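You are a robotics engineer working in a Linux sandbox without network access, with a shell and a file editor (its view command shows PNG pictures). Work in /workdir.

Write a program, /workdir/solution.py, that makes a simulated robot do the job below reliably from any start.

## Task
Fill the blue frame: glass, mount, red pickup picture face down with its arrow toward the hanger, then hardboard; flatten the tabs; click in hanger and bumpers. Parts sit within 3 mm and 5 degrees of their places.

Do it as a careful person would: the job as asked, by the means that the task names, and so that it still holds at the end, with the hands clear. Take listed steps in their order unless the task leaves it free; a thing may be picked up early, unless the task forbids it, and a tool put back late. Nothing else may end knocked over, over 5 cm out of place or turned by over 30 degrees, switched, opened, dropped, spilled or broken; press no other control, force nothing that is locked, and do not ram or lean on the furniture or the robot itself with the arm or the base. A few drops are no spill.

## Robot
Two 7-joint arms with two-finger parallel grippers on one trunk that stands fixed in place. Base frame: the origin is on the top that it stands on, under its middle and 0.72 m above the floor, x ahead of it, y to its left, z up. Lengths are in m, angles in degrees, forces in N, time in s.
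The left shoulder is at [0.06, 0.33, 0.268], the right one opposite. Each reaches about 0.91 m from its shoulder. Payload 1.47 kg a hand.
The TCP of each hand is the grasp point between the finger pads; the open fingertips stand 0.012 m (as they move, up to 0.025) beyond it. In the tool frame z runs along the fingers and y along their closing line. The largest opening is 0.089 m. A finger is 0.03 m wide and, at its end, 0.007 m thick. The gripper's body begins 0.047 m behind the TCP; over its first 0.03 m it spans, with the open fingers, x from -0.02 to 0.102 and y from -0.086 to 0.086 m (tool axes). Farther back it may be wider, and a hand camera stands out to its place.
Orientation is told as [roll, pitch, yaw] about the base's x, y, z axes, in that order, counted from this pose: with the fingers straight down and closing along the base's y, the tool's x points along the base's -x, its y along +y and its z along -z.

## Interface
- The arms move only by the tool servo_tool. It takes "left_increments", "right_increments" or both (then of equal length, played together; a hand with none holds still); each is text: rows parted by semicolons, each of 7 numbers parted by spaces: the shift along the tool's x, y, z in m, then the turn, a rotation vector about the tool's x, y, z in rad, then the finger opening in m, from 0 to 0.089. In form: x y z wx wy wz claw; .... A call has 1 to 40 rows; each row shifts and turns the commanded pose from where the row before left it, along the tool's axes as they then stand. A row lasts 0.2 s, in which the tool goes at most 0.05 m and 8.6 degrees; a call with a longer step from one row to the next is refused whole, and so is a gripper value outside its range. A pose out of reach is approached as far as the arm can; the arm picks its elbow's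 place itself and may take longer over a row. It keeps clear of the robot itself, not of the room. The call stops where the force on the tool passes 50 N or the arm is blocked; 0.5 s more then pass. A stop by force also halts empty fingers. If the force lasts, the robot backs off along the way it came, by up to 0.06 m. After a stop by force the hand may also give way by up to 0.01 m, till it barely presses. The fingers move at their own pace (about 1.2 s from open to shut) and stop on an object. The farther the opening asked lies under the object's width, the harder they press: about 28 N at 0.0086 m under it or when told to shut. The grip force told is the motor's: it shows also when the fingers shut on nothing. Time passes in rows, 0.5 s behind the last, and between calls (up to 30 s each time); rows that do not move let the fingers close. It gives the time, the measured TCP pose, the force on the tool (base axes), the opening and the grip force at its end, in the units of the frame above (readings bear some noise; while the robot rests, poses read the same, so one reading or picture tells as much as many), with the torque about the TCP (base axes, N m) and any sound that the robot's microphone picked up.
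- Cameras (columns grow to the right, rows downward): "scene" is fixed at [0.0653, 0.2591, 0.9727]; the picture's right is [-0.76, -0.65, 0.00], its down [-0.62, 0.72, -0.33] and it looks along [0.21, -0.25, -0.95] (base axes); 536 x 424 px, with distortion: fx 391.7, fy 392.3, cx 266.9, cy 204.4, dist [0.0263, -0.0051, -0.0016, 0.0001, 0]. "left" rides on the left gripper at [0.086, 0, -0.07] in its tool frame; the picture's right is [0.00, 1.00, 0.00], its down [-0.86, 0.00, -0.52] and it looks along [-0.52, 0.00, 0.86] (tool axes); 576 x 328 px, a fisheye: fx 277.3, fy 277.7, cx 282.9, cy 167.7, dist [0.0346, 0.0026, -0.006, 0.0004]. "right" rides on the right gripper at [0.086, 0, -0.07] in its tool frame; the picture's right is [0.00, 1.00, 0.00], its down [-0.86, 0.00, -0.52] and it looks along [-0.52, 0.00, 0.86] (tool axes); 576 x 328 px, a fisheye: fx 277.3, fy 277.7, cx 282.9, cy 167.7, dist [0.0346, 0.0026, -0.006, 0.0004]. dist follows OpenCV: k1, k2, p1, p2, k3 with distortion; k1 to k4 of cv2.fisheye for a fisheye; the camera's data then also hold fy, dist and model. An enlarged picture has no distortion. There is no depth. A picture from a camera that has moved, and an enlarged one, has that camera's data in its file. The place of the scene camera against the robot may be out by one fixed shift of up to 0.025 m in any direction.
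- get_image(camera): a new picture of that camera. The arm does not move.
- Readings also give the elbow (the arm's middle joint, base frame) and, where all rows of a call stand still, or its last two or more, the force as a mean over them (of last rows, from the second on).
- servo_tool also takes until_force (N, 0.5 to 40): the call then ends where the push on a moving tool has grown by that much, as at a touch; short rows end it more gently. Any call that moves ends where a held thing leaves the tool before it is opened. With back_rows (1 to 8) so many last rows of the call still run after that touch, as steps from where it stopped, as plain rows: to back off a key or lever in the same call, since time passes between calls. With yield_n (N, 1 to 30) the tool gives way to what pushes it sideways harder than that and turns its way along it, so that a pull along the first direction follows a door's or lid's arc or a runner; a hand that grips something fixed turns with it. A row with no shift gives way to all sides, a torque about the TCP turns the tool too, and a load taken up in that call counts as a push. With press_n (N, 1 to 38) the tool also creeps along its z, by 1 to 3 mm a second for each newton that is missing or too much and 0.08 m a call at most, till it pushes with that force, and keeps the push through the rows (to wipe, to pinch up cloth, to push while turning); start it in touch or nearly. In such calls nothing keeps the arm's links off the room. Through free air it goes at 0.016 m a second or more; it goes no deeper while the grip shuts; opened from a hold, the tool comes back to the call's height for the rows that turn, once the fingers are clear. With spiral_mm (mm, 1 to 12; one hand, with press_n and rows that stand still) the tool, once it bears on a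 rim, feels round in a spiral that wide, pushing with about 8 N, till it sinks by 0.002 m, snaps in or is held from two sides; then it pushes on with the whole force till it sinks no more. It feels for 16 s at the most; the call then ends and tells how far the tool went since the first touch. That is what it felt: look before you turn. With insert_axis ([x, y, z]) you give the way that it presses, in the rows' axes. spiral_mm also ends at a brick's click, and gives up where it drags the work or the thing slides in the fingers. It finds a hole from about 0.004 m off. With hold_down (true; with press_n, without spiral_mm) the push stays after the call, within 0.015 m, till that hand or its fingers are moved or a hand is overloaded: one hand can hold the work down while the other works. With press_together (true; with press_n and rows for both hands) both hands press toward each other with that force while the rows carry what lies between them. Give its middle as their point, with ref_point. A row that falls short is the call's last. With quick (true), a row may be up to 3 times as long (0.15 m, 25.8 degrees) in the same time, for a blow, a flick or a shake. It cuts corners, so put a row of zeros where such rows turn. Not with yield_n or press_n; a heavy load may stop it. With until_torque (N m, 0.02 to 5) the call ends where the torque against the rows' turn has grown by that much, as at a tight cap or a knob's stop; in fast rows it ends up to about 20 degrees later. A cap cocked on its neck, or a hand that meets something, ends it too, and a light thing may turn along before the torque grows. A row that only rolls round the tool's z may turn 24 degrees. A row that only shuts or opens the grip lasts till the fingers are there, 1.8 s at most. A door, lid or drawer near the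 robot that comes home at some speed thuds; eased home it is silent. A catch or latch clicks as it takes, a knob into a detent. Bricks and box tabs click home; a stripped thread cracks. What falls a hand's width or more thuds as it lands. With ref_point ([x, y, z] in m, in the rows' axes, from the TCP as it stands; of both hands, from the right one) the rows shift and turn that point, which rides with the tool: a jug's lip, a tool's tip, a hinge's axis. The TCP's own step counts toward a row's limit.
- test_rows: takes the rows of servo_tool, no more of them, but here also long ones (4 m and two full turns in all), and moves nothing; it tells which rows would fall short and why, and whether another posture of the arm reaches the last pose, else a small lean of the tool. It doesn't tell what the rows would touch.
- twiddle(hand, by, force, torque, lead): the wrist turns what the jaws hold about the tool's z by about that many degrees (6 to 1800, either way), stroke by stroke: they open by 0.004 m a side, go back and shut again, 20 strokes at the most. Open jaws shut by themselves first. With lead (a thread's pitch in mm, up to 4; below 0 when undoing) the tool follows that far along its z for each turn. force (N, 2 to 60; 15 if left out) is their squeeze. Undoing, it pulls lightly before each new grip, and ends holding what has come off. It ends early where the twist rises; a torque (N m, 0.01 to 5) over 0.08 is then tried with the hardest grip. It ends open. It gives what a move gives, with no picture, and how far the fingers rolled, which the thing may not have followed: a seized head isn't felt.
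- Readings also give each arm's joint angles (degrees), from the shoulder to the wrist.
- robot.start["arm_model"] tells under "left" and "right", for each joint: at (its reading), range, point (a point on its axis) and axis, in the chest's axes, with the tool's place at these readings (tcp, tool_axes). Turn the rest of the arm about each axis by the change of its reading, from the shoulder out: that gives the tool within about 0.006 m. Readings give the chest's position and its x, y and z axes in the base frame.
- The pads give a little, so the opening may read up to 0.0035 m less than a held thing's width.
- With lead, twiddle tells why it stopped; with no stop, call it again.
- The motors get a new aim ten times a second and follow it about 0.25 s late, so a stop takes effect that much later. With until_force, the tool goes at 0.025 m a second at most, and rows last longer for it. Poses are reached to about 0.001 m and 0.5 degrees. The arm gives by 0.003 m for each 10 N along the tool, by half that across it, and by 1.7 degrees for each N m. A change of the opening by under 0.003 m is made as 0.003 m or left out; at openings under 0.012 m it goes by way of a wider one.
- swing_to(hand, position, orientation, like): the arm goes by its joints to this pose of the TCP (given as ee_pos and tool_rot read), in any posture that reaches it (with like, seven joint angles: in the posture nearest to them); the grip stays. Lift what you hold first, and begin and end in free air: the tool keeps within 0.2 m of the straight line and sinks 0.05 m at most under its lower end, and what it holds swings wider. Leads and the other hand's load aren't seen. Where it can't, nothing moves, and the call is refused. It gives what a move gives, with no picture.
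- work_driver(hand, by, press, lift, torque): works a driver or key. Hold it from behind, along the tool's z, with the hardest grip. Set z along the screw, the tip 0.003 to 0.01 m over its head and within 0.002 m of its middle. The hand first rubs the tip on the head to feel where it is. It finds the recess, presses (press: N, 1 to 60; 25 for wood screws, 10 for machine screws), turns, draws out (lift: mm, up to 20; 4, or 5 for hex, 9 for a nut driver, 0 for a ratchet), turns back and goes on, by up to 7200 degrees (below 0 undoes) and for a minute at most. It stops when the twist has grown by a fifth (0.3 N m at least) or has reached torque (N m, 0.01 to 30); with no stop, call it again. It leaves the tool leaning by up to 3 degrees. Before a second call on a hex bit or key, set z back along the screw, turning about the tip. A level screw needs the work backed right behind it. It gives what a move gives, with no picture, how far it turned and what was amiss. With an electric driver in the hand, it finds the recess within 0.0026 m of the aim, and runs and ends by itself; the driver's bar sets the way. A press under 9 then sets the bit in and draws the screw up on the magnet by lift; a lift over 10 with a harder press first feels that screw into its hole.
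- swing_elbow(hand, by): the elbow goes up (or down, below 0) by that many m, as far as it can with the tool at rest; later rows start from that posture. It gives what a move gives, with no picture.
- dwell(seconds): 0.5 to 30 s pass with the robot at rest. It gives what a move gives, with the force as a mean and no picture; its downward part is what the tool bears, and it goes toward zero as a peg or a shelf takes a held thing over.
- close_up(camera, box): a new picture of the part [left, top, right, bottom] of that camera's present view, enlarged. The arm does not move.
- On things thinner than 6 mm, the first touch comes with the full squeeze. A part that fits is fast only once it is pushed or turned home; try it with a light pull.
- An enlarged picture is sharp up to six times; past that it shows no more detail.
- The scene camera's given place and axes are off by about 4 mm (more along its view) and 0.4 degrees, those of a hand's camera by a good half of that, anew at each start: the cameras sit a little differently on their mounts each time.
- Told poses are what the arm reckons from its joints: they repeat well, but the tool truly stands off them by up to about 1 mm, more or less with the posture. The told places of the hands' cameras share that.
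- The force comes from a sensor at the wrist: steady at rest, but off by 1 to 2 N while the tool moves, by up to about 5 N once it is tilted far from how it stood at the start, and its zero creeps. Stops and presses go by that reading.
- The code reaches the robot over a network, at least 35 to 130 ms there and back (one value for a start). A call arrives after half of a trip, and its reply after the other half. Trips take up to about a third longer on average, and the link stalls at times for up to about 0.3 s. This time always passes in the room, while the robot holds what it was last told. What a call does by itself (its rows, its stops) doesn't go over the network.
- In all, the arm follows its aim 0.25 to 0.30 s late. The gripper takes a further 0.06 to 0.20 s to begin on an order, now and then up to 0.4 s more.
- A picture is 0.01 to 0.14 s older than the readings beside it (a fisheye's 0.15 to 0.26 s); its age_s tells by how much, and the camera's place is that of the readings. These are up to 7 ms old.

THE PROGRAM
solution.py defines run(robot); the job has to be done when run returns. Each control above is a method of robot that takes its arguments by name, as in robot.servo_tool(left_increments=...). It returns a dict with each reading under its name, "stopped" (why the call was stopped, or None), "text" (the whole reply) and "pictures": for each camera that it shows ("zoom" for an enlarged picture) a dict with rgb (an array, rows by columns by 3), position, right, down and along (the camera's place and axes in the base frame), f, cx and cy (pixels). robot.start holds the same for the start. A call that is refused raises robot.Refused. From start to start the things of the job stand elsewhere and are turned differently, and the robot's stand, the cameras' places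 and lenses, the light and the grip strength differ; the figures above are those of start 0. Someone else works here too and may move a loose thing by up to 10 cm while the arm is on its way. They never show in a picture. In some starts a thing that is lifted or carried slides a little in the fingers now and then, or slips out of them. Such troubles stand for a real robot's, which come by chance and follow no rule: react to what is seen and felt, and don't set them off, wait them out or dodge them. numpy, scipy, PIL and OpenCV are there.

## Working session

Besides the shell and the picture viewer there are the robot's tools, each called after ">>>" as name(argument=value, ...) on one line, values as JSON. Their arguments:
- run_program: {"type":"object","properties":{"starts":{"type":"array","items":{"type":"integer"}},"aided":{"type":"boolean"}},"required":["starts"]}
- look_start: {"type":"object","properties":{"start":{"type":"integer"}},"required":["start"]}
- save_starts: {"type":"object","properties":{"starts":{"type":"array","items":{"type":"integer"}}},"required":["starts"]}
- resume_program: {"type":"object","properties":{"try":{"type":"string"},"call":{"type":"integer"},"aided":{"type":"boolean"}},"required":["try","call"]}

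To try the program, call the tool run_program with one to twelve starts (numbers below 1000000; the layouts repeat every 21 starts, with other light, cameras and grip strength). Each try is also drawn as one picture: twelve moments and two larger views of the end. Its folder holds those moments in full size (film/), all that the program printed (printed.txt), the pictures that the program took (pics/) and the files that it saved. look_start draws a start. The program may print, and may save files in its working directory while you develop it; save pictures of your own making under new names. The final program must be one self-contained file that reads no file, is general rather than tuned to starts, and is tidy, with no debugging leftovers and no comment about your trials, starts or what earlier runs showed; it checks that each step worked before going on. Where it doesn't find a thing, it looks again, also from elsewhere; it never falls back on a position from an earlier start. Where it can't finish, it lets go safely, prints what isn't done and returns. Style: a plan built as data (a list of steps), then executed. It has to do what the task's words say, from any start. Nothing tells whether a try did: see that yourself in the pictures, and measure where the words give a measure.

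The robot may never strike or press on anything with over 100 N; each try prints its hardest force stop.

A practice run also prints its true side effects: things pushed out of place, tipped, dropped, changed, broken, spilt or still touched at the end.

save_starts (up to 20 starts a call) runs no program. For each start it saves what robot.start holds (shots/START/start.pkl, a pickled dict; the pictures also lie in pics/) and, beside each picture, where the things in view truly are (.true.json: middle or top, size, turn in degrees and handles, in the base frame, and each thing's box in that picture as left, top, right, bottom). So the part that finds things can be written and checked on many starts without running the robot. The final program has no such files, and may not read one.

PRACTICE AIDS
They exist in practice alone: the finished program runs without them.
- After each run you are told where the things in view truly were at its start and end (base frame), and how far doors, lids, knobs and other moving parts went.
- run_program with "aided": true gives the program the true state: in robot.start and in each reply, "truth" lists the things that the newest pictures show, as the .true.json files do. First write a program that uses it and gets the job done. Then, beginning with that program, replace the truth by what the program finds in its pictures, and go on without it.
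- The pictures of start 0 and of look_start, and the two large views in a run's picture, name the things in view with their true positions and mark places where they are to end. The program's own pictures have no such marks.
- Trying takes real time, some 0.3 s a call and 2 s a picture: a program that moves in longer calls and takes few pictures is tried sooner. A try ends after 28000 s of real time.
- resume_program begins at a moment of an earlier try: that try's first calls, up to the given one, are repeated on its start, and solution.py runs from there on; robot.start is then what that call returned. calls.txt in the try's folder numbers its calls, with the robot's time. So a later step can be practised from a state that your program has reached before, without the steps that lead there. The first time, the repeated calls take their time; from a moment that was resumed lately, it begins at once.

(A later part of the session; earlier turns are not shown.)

```bash
cd /workdir && cat w/arm.py
```

```text
# --------------------------------------------------------------------------- bulk
OPEN = 0.088
CLUTTER = 0.04
STIFFNESS = 3600
ROBOT_BODY = [(pose([0.0, 0.0, 0.05]), np.array([0.05, 0.05, 0.05])),
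              (pose([0.0, 0.0, 0.5]), np.array([0.03, 0.03, 0.5]))]
# High postures, fingers down, through which an arm swings where the straight way is barred.
HUBS = [np.array([swing, shoulder, 0, elbow, 0, 180.0 - shoulder - elbow, roll]) for swing in (0, 35, 70, 100)
        for shoulder, elbow in ((-20, 120), (-15, 85), (15, 95)) for roll in (-110, 0, 110)]
COVERS = {"bumper": np.array([[0, 0, 0.003, 0.009]]),
          "hanger": np.array([[x, 0, 0.002, 0.009] for x in (-0.016, 0, 0.016)]),
          **dict.fromkeys(THICKNESS, np.array([[x, 0, z, 0.004] for x in np.linspace(-0.09, 0.09, 9)
                                               for z in np.linspace(-0.13, 0, 7)]))}


def fingertip(opening):
    """How far the fingertips stand beyond the TCP."""
    return 0.0115 + 0.055 * (math.sqrt(1 - (opening / 0.11 - 0.148) ** 2) - 0.75)


def fingers(opening):
    """The fingers as a shape in the tool's frame."""
    return Shape(0.01, *(slab(0.03, 0.012, -0.05, fingertip(opening), (0, side * (opening / 2 + 0.006))) for side in (1, -1)))


def mirrored(balls):
    return np.vstack([balls, np.array(balls) * [1, -1, 1, 1]])


def finger_balls(opening):
    """Balls (x, y, z, radius) in the tool's frame that cover the fingers."""
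    tip, side = fingertip(opening), opening / 2
    return mirrored([(x, side + 0.0035, tip - 0.0035, 0.0035) for x in (-0.0115, -0.004, 0.004, 0.0115)] +
                    [(x, side + 0.007, tip - back, 0.008) for x in (-0.007, 0.007) for back in (0.014, 0.027, 0.04)] +
                    [(0, side + 0.018, tip - 0.058, 0.019)])


def hand_balls(opening):
    """Balls that cover the gripper's body and its camera."""
    return np.vstack([mirrored([(0, 0.035 + 0.35 * opening, -0.061, 0.02), (0, 0.025, -0.1, 0.038), (0, 0.043, -0.16, 0.013),
                                (-0.044, 0.01, -0.09, 0.017), (-0.044, 0.01, -0.11, 0.017)]),
                      [(0, 0, -0.145, 0.045), (0.091, 0, -0.077, 0.021), (0.058, 0, -0.103, 0.015)]])


def moved_balls(a, balls):
    return np.c_[apply(a, balls[:, :3]), balls[:, 3]]


def ball_row(start, end, radius, count):
    return np.c_[np.linspace(start, end, count), np.full(count, radius)]


def ball_gap(some, others):
    return (cdist(some[:, :3], others[:, :3]) - some[:, 3:] - others[:, 3]).min()


def box_gap(balls, boxes):
    """The least gap between the balls and the boxes (pose, half size)."""
    gaps = [np.linalg.norm(np.maximum(np.abs((balls[:, :3] - at[:3, 3]) @ at[:3, :3]) - half, 0), axis=1) - balls[:, 3]
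            for at, half in boxes]
    return np.min(gaps) if gaps else 1.0


def lowest_beside(balls):
    """How low the balls come to the left and right of the bench's working part."""
    return np.min((balls[:, 2] - balls[:, 3])[np.abs(balls[:, 1]) + balls[:, 3] > 0.58], initial=1.0)


# --------------------------------------------------------------------------- arms
class Arm:
    """One arm with its hand and camera."""

    def __init__(self, cell, side):
        self.cell, self.robot, self.side = cell, cell.robot, side
        start = self.robot.start
        self.chain = Chain(start["arm_model"][side], pose(start["chest position"], np.array(start["chest axes"]).T))
        self.shoulder = self.chain.points[0]
        self.sign = np.sign(self.shoulder[1])
        self.rest = pose([0.43, 1.15 * self.shoulder[1], 0.33], downward(180))
        self.aim = self.tool
        self.opening = min(OPEN, self.width)
        self.correction = np.eye(4)
        self.holds, self.held = None, None
        self.trail = collections.deque(maxlen=8)

    # ---- readings
    def reading(self, name):
        return np.array(self.cell.readings[f"{self.side}_{name}"], float)

    @property
    def tool(self):
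        angles = Rotation.from_euler("xyz", self.reading("tool_rot"), degrees=True)
        return pose(self.reading("ee_pos"), angles.as_matrix() @ TOOL_DOWN)

    @property
    def joints(self):
        return self.reading("joint angles")

    @property
    def width(self):
        return float(self.reading("grip_width"))

    @property
    def force(self):
        return self.reading("contact_force")

    @property
    def load(self):
        """Balls in the tool's frame that cover what the hand holds."""
        return moved_balls(self.held, COVERS[self.holds]) if self.holds else np.zeros((0, 4))

    @property
    def other(self):
        return self.cell.right if self is self.cell.left else self.cell.left

    # ---- planning
    def bulk(self, joints, opening):
        """Balls that cover the upper arm, the arm from the elbow to the hand, and the fingers."""
        tool, points, axes = self.chain.forward(joints)
        along = unit(axes[4] * (axes[4] @ (points[4] - points[3])))
        upper = np.vstack([ball_row(points[0], points[2], 0.07, 5), [[*points[0], 0.095]]])
        lower = np.vstack([[[*points[3], 0.09], [*points[4], 0.07]],
                           ball_row(points[4] - 0.32 * along, points[4] - 0.07 * along, 0.065, 5),
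                           ball_row(apply(tool, [0, 0, -0.25]), apply(tool, [0, 0, -0.19]), 0.052, 2),
                           moved_balls(tool, hand_balls(opening))])
        return upper, lower, moved_balls(tool, finger_balls(opening))

    def clear_of(self, opening, spare=(), load=True, other=None, margin=0.004, floor=-1.0):
        """A test of postures: is the arm off the bench, the robot and all things but the spared ones?"""
        boxes = [box for name, box in self.cell.things.items() if name not in spare]
        partner = np.vstack(self.other.bulk(*(other or (self.other.joints, self.other.opening)))[:2])
        load = self.load if load else self.load[:0]
        beside = min(0.4, lowest_beside(np.vstack(self.bulk(self.joints, opening)[:2])) - 0.02)

        def clear(joints):
            upper, lower, tips = self.bulk(joints, opening)
            tips = np.vstack([tips, moved_balls(self.chain.forward(joints)[0], load)])
            links, outer = np.vstack([upper, lower]), np.vstack([lower, tips])
            return ((lower[:, 2] - lower[:, 3]).min() > CLUTTER and (tips[:, 2] - tips[:, 3]).min() > floor
                    and lowest_beside(links) > beside and box_gap(links, boxes) > 0.004 + margin and box_gap(tips, boxes) > margin
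                    and box_gap(np.vstack([upper, outer]), ROBOT_BODY) > 0.006 and ball_gap(outer, self.cell.bases) > 0.006
                    and ball_gap(outer[2:], upper[-1:]) > -0.025 and ball_gap(np.vstack([upper, outer]), partner) > margin)
        return clear

    def can_follow(self, joints, path, clear):
        postures = self.chain.follow(joints, path)
        return postures is not None and all(map(clear, postures))

    def posture_for(self, path, clear):
        """A posture at the path's first pose from which the servo can follow it in the clear, or None."""
        for joints in self.chain.postures(path[0]):
            if clear(joints) and self.can_follow(joints, path[1:], clear):
                return joints
        return None

    def ways_up(self, start, joints):
        """Poses over a start, with their postures, that the servo reaches in the clear."""
        near = self.clear_of(self.opening, margin=0.0)
        outward, homeward = (heading(azimuth(v)) for v in (start[:3, 3] - self.shoulder, self.rest[:3, 3] - start[:3, 3]))
        yield start, joints
        for lift in (0.04, 0.1, 0.18, 0.28):
            for way in (Z, unit(Z - start[:3, 2] + 0.8 * outward), unit(Z + 0.7 * homeward), unit(Z - 0.5 * outward)):
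                postures = self.chain.follow(joints, [shifted(start, way * lift)])
                if postures and (not near(joints) or all(map(near, postures[1:]))):
                    yield shifted(start, way * lift), postures[-1]
                    break

    def route(self, target, joints):
        """Poses with their postures: one to rise to, and those to swing through till over the target; or None."""
        far = self.clear_of(self.opening, margin=0.012, floor=CLUTTER)

        def free(first, last):
            line = np.linspace(first[1], last[1], 3 + int(np.abs(last[1] - first[1]).max() / 4))
            return all(map(far, line[::-4])) and all(map(far, line))
        outs = [out for out in self.ways_up(self.aim, self.joints) if far(out[1])]
        overs = [over for over in self.ways_up(target, joints) if far(over[1]) and self.chain.room(over[1]) > 10]
        for out, over in sorted(itertools.product(outs, overs), key=lambda pair: pair[0][0][2, 3] + pair[1][0][2, 3]):
            if free(out, over):
                return [out, over]
        hubs = [(self.chain.forward(hub)[0], hub) for hub in (*self.trail, *HUBS) if far(hub)]
        ways = [[out] for out in outs if overs]
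        for way in ways:
            over = next((over for over in overs if len(way) > 1 and free(way[-1], over)), None)
            if over:
                return way + [over]
            reached = [free(way[-1], hub) for hub in hubs]
            ways += [way + [hub] for hub in itertools.compress(hubs, reached)]
            hubs = [hub for hub, taken in zip(hubs, reached) if not taken]
        return None

    # ---- moving
    def rows(self, path):
        text, here = [], self.aim
        for there in path:
            step = inverse(here) @ there
            text.append(" ".join(f"{v:.6f}" for v in (*step[:3, 3], *rotvec(step[:3, :3]), self.opening)))
            here = there
        return {f"{self.side}_increments": "; ".join(text)}

    def steps(self, targets, step, degrees=7.5):
        path = [self.aim]
        for target in targets:
            path += between(path[-1], target, step, degrees)
        return path[1:]

    def play(self, path, **options):
        """Runs a row to each pose; gives why the servo stopped, or None."""
        for first in range(0, len(path), 40):
            rows = path[first:first + 40]
            stopped = self.cell.note(self.robot.servo_tool(**self.rows(rows), **options))
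            self.aim = self.tool if stopped else rows[-1]
            if stopped:
                return stopped
        return None

    def move(self, *targets, step=0.035):
        """Moves through free air."""
        stopped = self.play(self.steps(targets, step))
        distance, angle = gap(self.tool, self.aim)
        if stopped or distance > 0.005 or angle > 2.5:
            self.aim = self.tool
            raise Trouble(f"the {self.side} hand did not get through: {stopped or 'it fell short'}")

    def settle(self, target, local):
        """Moves to a pose, and on sideways till the readings put a point of the tool where that pose has it."""
        self.move(target, step=0.015)
        for allowed in (0.0004, 0.0005, 0.0006, 0.0007, 0.0008):
            error = (apply(target, local) - apply(self.tool, local)) * [1, 1, 0]
            if np.linalg.norm(error) < allowed:
                break
            self.move(shifted(self.aim, 0.6 * error))

    def feel(self, *targets, force=3.0, step=0.002):
        """Moves slowly till something is touched; tells whether it was."""
        stopped = self.play(self.steps(targets, step), until_force=force)
        if stopped and "as much as was asked" not in stopped:
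            raise Trouble(f"the {self.side} hand was stopped: {stopped}")
        return bool(stopped)

    def press(self, force, drag=0 * Z, **options):
        """From a touch, keeps pushing straight down with a force while the tool sinks or is dragged sideways."""
        path = [shifted(self.aim, drag * share) for share in np.linspace(0, 1, 7)]
        self.play(path, press_n=force, insert_axis=(-self.aim[2, :3]).tolist(), **options)

    def bear_down(self, force):
        """From a touch, pushes straight down till the hand bears that force."""
        start = self.aim
        for _ in range(7):
            missing = min(force - self.force[2], 46 - np.linalg.norm(self.force))
            if missing < 2 or start[2, 3] - self.aim[2, 3] > 0.025:
                break
            if self.play(self.steps([shifted(self.aim, -Z * missing / STIFFNESS)], 0.002)):
                raise Trouble(f"the {self.side} hand pushed too hard")

    def back_off(self, by):
        """Leaves a contact, in which the commanded pose may lie deeper than the tool."""
        self.play(self.steps([shifted(self.aim, by)], 0.012))
        if gap(self.tool, self.aim)[0] > 0.0015:
            self.aim = self.tool

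    def grip(self, opening):
        if opening != self.opening:
            self.opening = opening
            self.play([self.aim])

    def reaches(self, *targets):
        return "fall short" not in self.robot.test_rows(**self.rows(self.steps(targets, 0.02)[:40]))["text"]

    def swing(self, target, joints):
        angles = Rotation.from_matrix(target[:3, :3] @ TOOL_DOWN.T).as_euler("xyz", degrees=True)
        self.trail.append(self.joints)
        try:
            stopped = self.cell.note(self.robot.swing_to(hand=self.side, position=target[:3, 3].tolist(),
                                                         orientation=angles.tolist(), like=joints.tolist()))
        except self.robot.Refused:
            return False
        self.aim = self.tool if stopped else target
        if stopped:
            raise Trouble(f"the {self.side} arm was stopped: {stopped}")
        return True

    def travel(self, target, joints):
        """Goes to a pose in a given posture by a free way; tells whether there was one."""
        route = self.route(target, joints)
        if route is None:
            return False
        if route[0][0] is not self.aim:
            self.move(route[0][0])
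        if not all(self.swing(*stop) for stop in route[1:]):
            return False
        if route[-1][0] is not target:
            if not self.reaches(target):
                return False
            self.move(target)
        return True

    def approach(self, options, plan, clear):
        """Goes to the start of the path that `plan` makes of the first workable option; gives that option."""
        for option in options:
            path = plan(option)
            joints = self.posture_for(path, clear)
            if joints is not None and self.travel(path[0], joints) and (len(path) == 1 or self.reaches(*path[1:])):
                return option
        raise NoWay(f"the {self.side} hand finds no free way")

    def park(self):
        if gap(self.aim, self.rest)[0] > 0.01:
            self.approach((0, 0.05, 0.1), lambda lift: [shifted(self.rest, Z * lift)], self.clear_of(self.opening))

    # ---- looking
    def wide(self):
        time.sleep(0.25)
        return View(self.robot.get_image(camera=self.side)["pictures"][self.side], self.correction)

    def zoom(self, point, radius):
        """An enlarged picture of a ball around a point."""
        lens = self.cell.lenses[self.side]
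        camera = self.tool @ CAMERA_MOUNT @ self.correction
        middle = lens.project(point, camera)
        half = np.clip(lens.lens[0, 0] * math.atan2(radius, np.linalg.norm(point - camera[:3, 3])), 28, 160)
        middle = np.clip(middle, half, np.array(lens.rgb.shape[1::-1]) - half)
        box = [int(round(v)) for v in (*(middle - half), *(middle + half))]
        time.sleep(0.25)
        return View(self.robot.close_up(camera=self.side, box=box)["pictures"]["zoom"], self.correction)

    def look(self, point, radius, distance, angles, aside=0.0):
        """Pictures a place from the first of the (yaw, pitch) that the arm can take."""
        sight = apply(CAMERA_MOUNT, np.array([aside, -0.14, 0.99]) * distance)
        screens = np.vstack([self.cell.bases, *self.other.bulk(self.other.joints, self.other.opening)[:2]])

        def open_sight(at):
            line = ball_row(point, apply(at, CAMERA_MOUNT[:3, 3]), 0.008, 20)[2:]
            return ball_gap(line, screens) > 0 and box_gap(line, ROBOT_BODY) > 0
        self.approach(filter(open_sight, (placed(downward(*angle), sight, point) for angle in angles)), lambda at: [at],
                      self.clear_of(self.opening, margin=0.012, floor=CLUTTER))
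        return self.zoom(point, radius).leave_out(np.vstack([moved_balls(self.tool, finger_balls(self.opening)), screens]))


class Cell:
    """The robot and what is known of the things around it."""

    def __init__(self, robot):
        self.robot, self.readings = robot, robot.start
        self.things = {}
        self.clicks = 0
        self.left, self.right = self.arms = Arm(self, "left"), Arm(self, "right")
        self.bases = np.vstack([ball_row(arm.shoulder * [1, 1, 0], arm.shoulder, 0.062, 10) for arm in self.arms])
        self.lenses = {side: View(robot.start["pictures"][side]) for side in ("left", "right")}

    def note(self, reply):
        self.readings = reply
        self.clicks += any(sound in str(reply.get("heard", "")) for sound in ("snap", "click"))
        return reply["stopped"]

    def nearest_first(self, point):
        return sorted(self.arms, key=lambda arm: np.linalg.norm(point - arm.shoulder))

    def with_either_arm(self, point, action):
        """Does something at a place with the nearer arm, or with the other where that finds no way."""
        near, far = self.nearest_first(point)
        with contextlib.suppress(NoWay):
            far.park()
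            return action(near)
        near.park()
        return action(far)
```

```bash
cd /workdir && cat w/job.py
```

```text
# --------------------------------------------------------------------------- the job
TIP = np.array([0, 0, fingertip(0)])
TIP_CORNERS = np.array([TIP + [x, y, 0] for x in (-0.009, 0.009) for y in (-0.0065, 0.0065)])
SHEET_GRIP, SHEET_OPENING = 0.02, 0.028
# Places, along the recess's wall and away from it, at which a sheet's foot is tried; and drags that bed a sheet.
SHEET_SEARCH = np.array([(0, 2.5, 0), (-1.3, 3, 0), (1.3, 3, 0), (0, 4.5, 0), (-2.6, 3.5, 0), (2.6, 3.5, 0)]) / 1000
SHEET_DRAGS = np.array([(0, -5, 0), (0, -5, 0), (3, -3, 0), (-5, -3, 0), (0, 0, 0)]) / 1000
# Views as (yaw, pitch, sidestep), for the left hand; the right one takes them mirrored.
CALIBRATION_VIEWS = [(90, 20, 0.22), (180, 20, -0.22), (270, 20, 0.22), (180, -10, 0.15), (110, 0, -0.22)]
SURVEY_VIEWS = [(90, 10), (180, 10), (270, 20), (135, -5)]
HOLDING_FORCE = 28
# The way of a fingertip's leading corner, as (inward, up) from a tab's hinge, and the hand's (yaw, pitch, roll) for it.
TAB_TRACK = [(-0.016, 0.035), (-0.016, 0.01), (0.003, 0.01), (0.009, 0.008), (0.017, 0.007), (0.017, 0.011), (0.017, -0.006), (0.017, 0.035)]
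FOLDS = [(yaw, pitch, roll) for pitch in (0, 15, -15) for roll in (0, 15, -15) for yaw in (0, 180)]


def around(yaw, pitch, widths=(0, 20, -20, 40, -40)):
    """Camera angles, from the wished ones outward."""
    return [(yaw + wider, pitch + steeper) for steeper in (0, 10, -10) for wider in widths]


def require(condition, complaint):
    if not condition:
        raise Trouble(complaint)


class Bench(Cell):
    """Knows where the frame and the other things are."""

    def __init__(self, robot):
        super().__init__(robot)
        self.frame = None
        self.views = []
        self.racked, self.laid, self.arrow_side = {}, {}, 1
        self.folded, self.seated = set(), {}
        self.spots, self.barren = None, []
        self.things["unexplored"] = (BENCH, np.array([0.3, 0.6, RACK_TOP + 0.006]))

    def set_frame(self, frame):
        self.frame = frame
        self.things["frame"] = (frame @ pose([0, 0, -0.01]), np.r_[FRAME_HALF, 0.01])

    def survey(self, arms):
        """Pictures of the bench from above."""
        views = []
        for arm, (yaw, pitch) in itertools.product(arms, SURVEY_VIEWS):
            arm.other.park()
            with contextlib.suppress(NoWay):
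                views.append(arm.look(np.array([0.27, arm.sign * 0.27, 0]), 0.25, 0.42, around(arm.sign * yaw, pitch)))
        require(views, "the hands get no view of the bench")
        return views

    def find_frame(self):
        for arm in self.arms:
            arm.grip(OPEN)
            arm.park()
        rough = spot_frame([View(self.robot.get_image(camera="scene")["pictures"]["scene"])])
        if rough is None:
            rough = spot_frame(self.survey(self.arms))
        require(rough is not None, "the blue frame is not in sight")
        self.set_frame(rough)

    def see_frame(self, arm):
        """Looks at the frame, and around if it is not where it was."""
        for yaw in (180, 130, 230):
            view = arm.look(self.frame[:3, 3], 0.17, 0.3, around(yaw, 20))
            frame = fit_frame(view, self.frame)
            if frame is not None:
                self.set_frame(frame)
                return view
            rough = spot_frame([arm.wide()], self.frame, (0.25, 0.25))
            if rough is not None:
                self.set_frame(rough if rough[:3, 1] @ self.frame[:3, 1] > 0 else rough @ pose(rotation=turn(Z, 180)))
        raise Trouble("the frame is not to be seen")

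    def calibrate(self, side):
        """Finds how a hand's camera sits, and which side of the frame takes the hanger, from the frame's holes."""
        arm = getattr(self, side)
        arm.other.park()
        self.see_frame(arm)
        frame, views = self.frame, []
        for yaw, pitch, aside in CALIBRATION_VIEWS:
            view = arm.look(frame[:3, 3], 0.17, 0.3, around(arm.sign * yaw, pitch), arm.sign * aside)
            views.append((view, fit(FRAME, [view], frame, (0.006, 0.006, 0.002, 0, 0, 2))[0]))
        ways = [([(view, find_holes(view, at @ way)) for view, at in views], frame @ way)
                for way in (pose(), pose(rotation=turn(Z, 180)))]
        sightings, frame = max(ways, key=lambda way: sum(len(holes) for _, holes in way[0]))
        sightings = [(view, holes) for view, holes in sightings if len(holes) >= 4]
        require(sum(len(holes) > 4 for _, holes in sightings) >= 4, "too few of the frame's holes show")
        frame, arm.correction, sound = calibrate(sightings, frame)
        log('CAL', side, six(frame), six(arm.correction), sound, [len(h) for _, h in sightings])  #DEV
        require(sound, "the views of the frame do not agree")
        self.set_frame(frame)
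        for view, _ in views:
            view.camera = view.told @ arm.correction
        self.views += [view for view, _ in views] + self.survey([arm])

    def find_sheets(self):
        """Finds the sheets in their rack and tells them apart; their y is turned to the picture's front."""
        views = self.views = self.views or self.survey(self.arms)
        sheets = spot_sheets(views)
        require(sheets is not None, "the sheets are not in sight")
        sheets = [fit(SHEET, views, at, (0.004, 0.002, 0.001, 0, 0, 1.5), at)[0] for at in sheets]
        colours = [edge_colour(views, at) for at in sheets]
        glass = int(np.argmax([green / red for red, green, _ in colours]))
        hardboard, *papers = sorted(set(range(4)) - {glass}, key=lambda k: colours[k].sum())
        middle = (sheets[papers[0]][:3, 3] + sheets[papers[1]][:3, 3]) / 2 - Z * 0.045
        arm, matches = self.nearest_first(middle)[0], []
        arm.other.park()
        for way in (pose(), pose(rotation=turn(Z, 180))):
            view = arm.look(middle, 0.125, 0.33, around(azimuth((sheets[0] @ way)[:3, 1]), 7))
            matches += [(match, k, side, way) for k in papers for match, side in zip(arrow_match(view, sheets[k]), (1, -1))]
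        match, picture, self.arrow_side, way = max(matches, key=lambda m: m[0])
        log('SHEETS', np.round(colours), [round(float(m[0]), 2) for m in matches], [six(s) for s in sheets])  #DEV
        require(match > 0.5, "the arrow on the picture does not show")
        numbers = {"glass": glass, "mount": sum(papers) - picture, "picture": picture, "hardboard": hardboard}
        self.racked = {name: sheets[k] @ way for name, k in numbers.items()}
        for name, at in self.racked.items():
            self.things[name] = (at @ pose([0, 0, -SHEET_WIDTH / 2]), np.array([SHEET_LENGTH, 0.004, SHEET_WIDTH]) / 2)
            self.things["slot for " + name] = (at_height(at, 0), np.array([0.065, 0.022, 0.028]))
        self.things.pop("unexplored", None)


class Sheets(Bench):
    """Lays the sheets into the frame."""

    def bed(self, name):
        """The height of a sheet's bed over the frame's upper side."""
        return sum(itertools.takewhile(lambda t: t != THICKNESS[name], THICKNESS.values())) - RECESS_DEPTH

    def layings(self, name):
        """Ways (side, lean, last lean) to tip a sheet into the frame; side 1 brings its upper edge to the hanger."""
        sides = [self.arrow_side] if name == "picture" else [self.arrow_side, -self.arrow_side]
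        return [(side, *leans) for leans in ((30, 30), (25, 20), (20, 10), (15, 0)) for side in sides]

    def laying(self, name, held, way):
        """Tool poses: over the recess, with the sheet standing in it, and then letting it sink on one finger."""
        (side, lean, last_lean), up = way, self.frame[:3, 2]
        ahead = side * self.frame[:3, 1]
        foot = apply(self.frame, [0, -side * (RECESS_HALF[1] - THICKNESS[name] / 2), self.bed(name)])
        tipping = np.cross(up, ahead)
        standing = placed(turn(tipping, lean) @ basis(ahead, up), [0, 0, -SHEET_WIDTH], foot) @ inverse(held)
        path = [shifted(standing, up * 0.045 + ahead * 0.008), shifted(standing, up * 0.016), standing]
        finger = np.array([0, math.copysign(SHEET_OPENING / 2, standing[:3, 1] @ ahead), fingertip(SHEET_OPENING)])
        beside = tipping * ((standing[:3, 3] - foot) @ tipping)
        last_tilt = 90 - math.degrees(math.asin((0.012 - self.bed(name)) / SHEET_WIDTH))
        for share in np.linspace(0, 1, 14):
            tilt = lean + 8 + share * (last_tilt - lean - 8)
            edge = foot + SHEET_WIDTH * turn(tipping, tilt) @ up + beside
            path.append(placed(turn(tipping, share * (last_lean - lean)) @ standing[:3, :3],
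                               finger - Z * (0.017 - 0.011 * share), edge))
        return path + [shifted(path[-1], ahead * 0.012), shifted(path[-1], ahead * 0.012 + up * 0.05)]

    def fetch_sheet(self, name):
        require(name in self.racked, f"the {name} has been lost")
        sheet = self.racked[name]
        arm = self.nearest_first(sheet[:3, 3])[0]
        arm.other.park()
        out = sheet[:3, 0] * np.sign((self.frame[:3, 3] - sheet[:3, 3]) @ sheet[:3, 0])
        grips = [placed(downward(azimuth(way)), TIP, sheet[:3, 3] - Z * SHEET_GRIP + out * offset)
                 for offset in (0, 0.012, 0.024) for way in (-out, out)]
        free = arm.clear_of(SHEET_OPENING, spare=["frame", name])
        options = (grip for way in self.layings(name) for grip in grips
                   if arm.posture_for(self.laying(name, inverse(grip) @ sheet, way), free) is not None)
        arm.grip(0.022)
        grip = arm.approach(options, lambda at: [shifted(at, Z * 0.05), at, shifted(at, Z * 0.05), shifted(at, Z * 0.05 + out * 0.19)],
                            arm.clear_of(0.022, spare=[name]))
        view = arm.zoom(sheet[:3, 3], 0.1)
        edge, share = fit(SHEET, [view], sheet, (0, 0.002, 0, 0, 0, 0), sheet, [(fingers(0.022), arm.tool)])
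        log('RACKED', name, share, six(inverse(sheet) @ edge))  #DEV
        require(share > 0.25, f"the {name} is not in its slot")
        require(not arm.feel(grip, force=4, step=0.004), f"the fingers met something at the {name}")
        arm.grip(0.0)
        require(abs(arm.width - THICKNESS[name]) < 0.0009, f"the fingers did not close on the {name}")
        arm.holds, arm.held = name, inverse(arm.tool) @ sheet
        del self.things[name], self.racked[name]
        arm.move(shifted(grip, Z * 0.05), step=0.012)
        arm.move(shifted(arm.aim, out * 0.19))
        return arm

    def check_sheet(self, arm, side):
        """Measures with the other hand's camera how the sheet lies in the fingers, and where the frame is."""
        sheet = arm.tool @ arm.held
        angles = around(azimuth(side * self.frame[:3, 1]), -5, (0, 15, -15, 30, -30, 45, -45, 60, -60))
        angles += around(azimuth(-side * self.frame[:3, 1]), -35, (0, 20, -20, 40, -40, 60, -60))
        view = arm.other.look(apply(sheet, [0, 0, -0.12]), 0.16, 0.33, angles)
        hand = [(fingers(arm.width), arm.tool)]
        sheet, share = fit(SHEET, [view], sheet, (0.004, 0, 0.004, 0, 3, 0), pose(apply(arm.tool, TIP), sheet[:3, :3]), hand)
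        frame = fit_frame(view, self.frame, hand + [(SHEET, sheet)])
        log('INHAND', arm.holds, round(share, 2), six(inverse(arm.tool @ arm.held) @ sheet), frame is not None and six(inverse(self.frame) @ frame))  #DEV
        require(share > 0.3, f"the {arm.holds} does not show in the fingers")
        arm.held = inverse(arm.tool) @ sheet
        require(frame is not None, "the frame has been moved")
        self.set_frame(frame)

    def tip_in(self, arm):
        """Stands the held sheet against one wall of the recess and lets it sink toward the other."""
        name = arm.holds
        way = arm.approach(self.layings(name), lambda way: self.laying(name, arm.held, way),
                           arm.clear_of(SHEET_OPENING, spare=["frame"], load=False))
        self.check_sheet(arm, way[0])
        over, low, standing, *sinking, aside, away = path = self.laying(name, arm.held, way)
        if not arm.can_follow(arm.joints, path, arm.clear_of(SHEET_OPENING, spare=["frame"], load=False)):
            arm.other.park()
        arm.move(over)
        for along, off, _ in SHEET_SEARCH:
            ahead = self.frame[:3, 1] * way[0] * off
            arm.settle(shifted(low, self.frame[:3, 0] * along + ahead), apply(arm.held, [0, 0, -SHEET_WIDTH]))
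            touched = arm.feel(shifted(arm.aim, standing[:3, 3] - low[:3, 3] - Z * 0.005), force=2)
            height = arm.tool[2, 3] - standing[2, 3]
            log('STAND', name, way, touched, height * 1000)  #DEV
            if touched and height < -0.6 * self.bed(name):
                break
        else:
            arm.move(over)
            raise Trouble(f"the {name} does not come to stand in the recess")
        arm.move(shifted(arm.aim, -ahead), step=0.001)
        arm.grip(SHEET_OPENING)
        arm.holds, self.laid[name] = None, way[0]
        arm.move(*sinking, step=0.015)
        arm.move(aside, step=0.002)
        arm.move(away)

    def bed_sheet(self, arm, name):
        """Feels whether a sheet's last edge has come down, and drags the sheet off the rim if not."""
        axes = self.frame @ pose(rotation=turn(Z, 90 - 90 * self.laid[name]))

        def plan(angles):
            spots = [placed(axes[:3, :3] @ downward(*angles), TIP, apply(axes, Y * y)) for y in (0.079, 0.051)]
            return [shifted(at, Z * lift) for at in spots for lift in (0.03, -0.012, 0.03)]

        def height(over, deep):
            arm.move(over, shifted(deep, Z * 0.026))
            arm.feel(deep, force=2.5)
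            return apply(inverse(axes), apply(arm.tool, TIP))[2]
        arm.grip(0.0)
        angles = [(yaw, 0, roll) for roll in (0, 15, -15) for yaw in (0, 180)]
        over_rim, rim, _, over, deep, _ = plan(arm.approach(angles, plan, arm.clear_of(0.0, spare=["frame"])))
        level = height(over_rim, rim) + self.bed(name) + THICKNESS[name]
        arm.move(over_rim)
        for drag in SHEET_DRAGS:
            rise = height(over, deep) - level
            log('RISE', name, round(rise * 1000, 1))  #DEV
            if rise < 0.0015:
                break
            arm.press(5, axes[:3, :3] @ drag)
            arm.back_off(Z * 0.015)
        arm.move(over)
        require(-0.0025 < rise < 0.0015, f"the {name} does not lie flat in the recess")

    def lay_sheet(self, name):
        if name not in self.laid:
            self.tip_in(next((arm for arm in self.arms if arm.holds == name), None) or self.fetch_sheet(name))
        else:
            self.with_either_arm(self.frame[:3, 3], self.see_frame)
        self.with_either_arm(self.frame[:3, 3], lambda arm: self.bed_sheet(arm, name))


class Tabs(Sheets):
    """Folds the tabs down with one hand while the other holds the frame."""

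    def folding(self, number, way):
        """Tool poses that take a fingertip's corner round a tab's hinge and then down on the tab."""
        tab = self.frame @ TABS[number]
        rotation = tab[:3, :3] @ downward(*way)
        corner = max(TIP_CORNERS * [way[1] != 0, 1, 1], key=lambda corner: rotation @ corner @ (2 * tab[:3, 1] - tab[:3, 2]))
        return [placed(rotation, corner, apply(tab, [0, y, z])) for y, z in TAB_TRACK]

    def holding(self, way):
        """Tool poses that put the shut fingers on the hardboard, leaning outward."""
        bearing, lean, yaw = way
        spot = apply(self.frame, np.clip(0.06 * heading(bearing) @ self.frame[:3, :3], [-0.055, -0.03, 0], [0.055, 0.03, 0]))
        at = placed(turn(heading(bearing + 90), lean) @ downward(bearing + yaw), TIP, spot)
        return [shifted(at, Z * lift) for lift in (0.05, 0.012, -0.008)]

    def hold_frame(self, holder, numbers):
        """Presses on the hardboard so that the other hand has room at these tabs."""
        def leaves_room(way):
            joints = holder.posture_for(self.holding(way)[::-1], holder.clear_of(0.0, spare=["frame"]))
            if joints is None:
                return False
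            clear = holder.other.clear_of(0.0, spare=["frame"], other=(joints, 0.0), margin=0.008)
            return all(any(holder.other.posture_for(self.folding(number, fold), clear) is not None for fold in FOLDS)
                       for number in numbers)
        ways = [(holder.sign * 90 + swing, lean, yaw) for lean in (20, 30) for swing in (0, 25, -25, 50, -50) for yaw in (90, -90)]
        holder.grip(0.0)
        _, low, deep = self.holding(holder.approach(filter(leaves_room, ways), self.holding, holder.clear_of(0.0, spare=["frame"])))
        holder.move(low)
        require(holder.feel(deep), "the hardboard is not under the fingers")
        holder.press(HOLDING_FORCE, hold_down=True)

    def fold_tab(self, arm, number):
        way = arm.approach(FOLDS, lambda way: self.folding(number, way), arm.clear_of(0.0, spare=["frame"]))
        _, start, *track, flat, away = self.folding(number, way)
        arm.move(start, step=0.012)
        arm.play(arm.steps(track, 0.003))
        for force in (20, 38):
            require(arm.feel(flat), "a tab is not under the fingers")
            arm.bear_down(force)
            arm.back_off(track[-1][:3, 3] - arm.aim[:3, 3])
            arm.feel(flat, force=2.5)
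            height = apply(inverse(self.frame @ TABS[number]) @ arm.tool, TIP_CORNERS)[:, 2].min()
            log('TAB', number, way, force, round(height * 1000, 1), arm.other.force)  #DEV
            arm.move(track[-1])
            if height < 0.002:
                self.folded.add(number)
                break
        arm.move(away)

    def check_tabs(self):
        """Keeps as folded only those tabs that show on the hardboard."""
        arm = self.right
        arm.other.park()
        arm.grip(OPEN)
        view = self.see_frame(arm)
        log('TABS', [round(float(tab_contrast(view, self.frame @ tab)), 2) for tab in TABS])  #DEV
        self.folded = {number for number in self.folded if tab_contrast(view, self.frame @ TABS[number]) > 0.4}

    def flatten_tabs(self):
        order = sorted(range(len(TABS)), key=lambda number: (self.frame @ TABS[number])[1, 3])
        for arm, numbers in ((self.left, order[3:]), (self.right, order[:3])):
            self.check_tabs()
            numbers = [number for number in numbers if number not in self.folded]
            if numbers:
                arm.park()
                arm.grip(0.0)
                self.hold_frame(arm.other, numbers)
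                for number in numbers:
                    self.fold_tab(arm, number)
                arm.other.back_off(Z * 0.06)
        self.check_tabs()
        self.robot.say('tab', 'frame')  #DEV
        require(len(self.folded) == len(TABS), "not all tabs lie flat")
```

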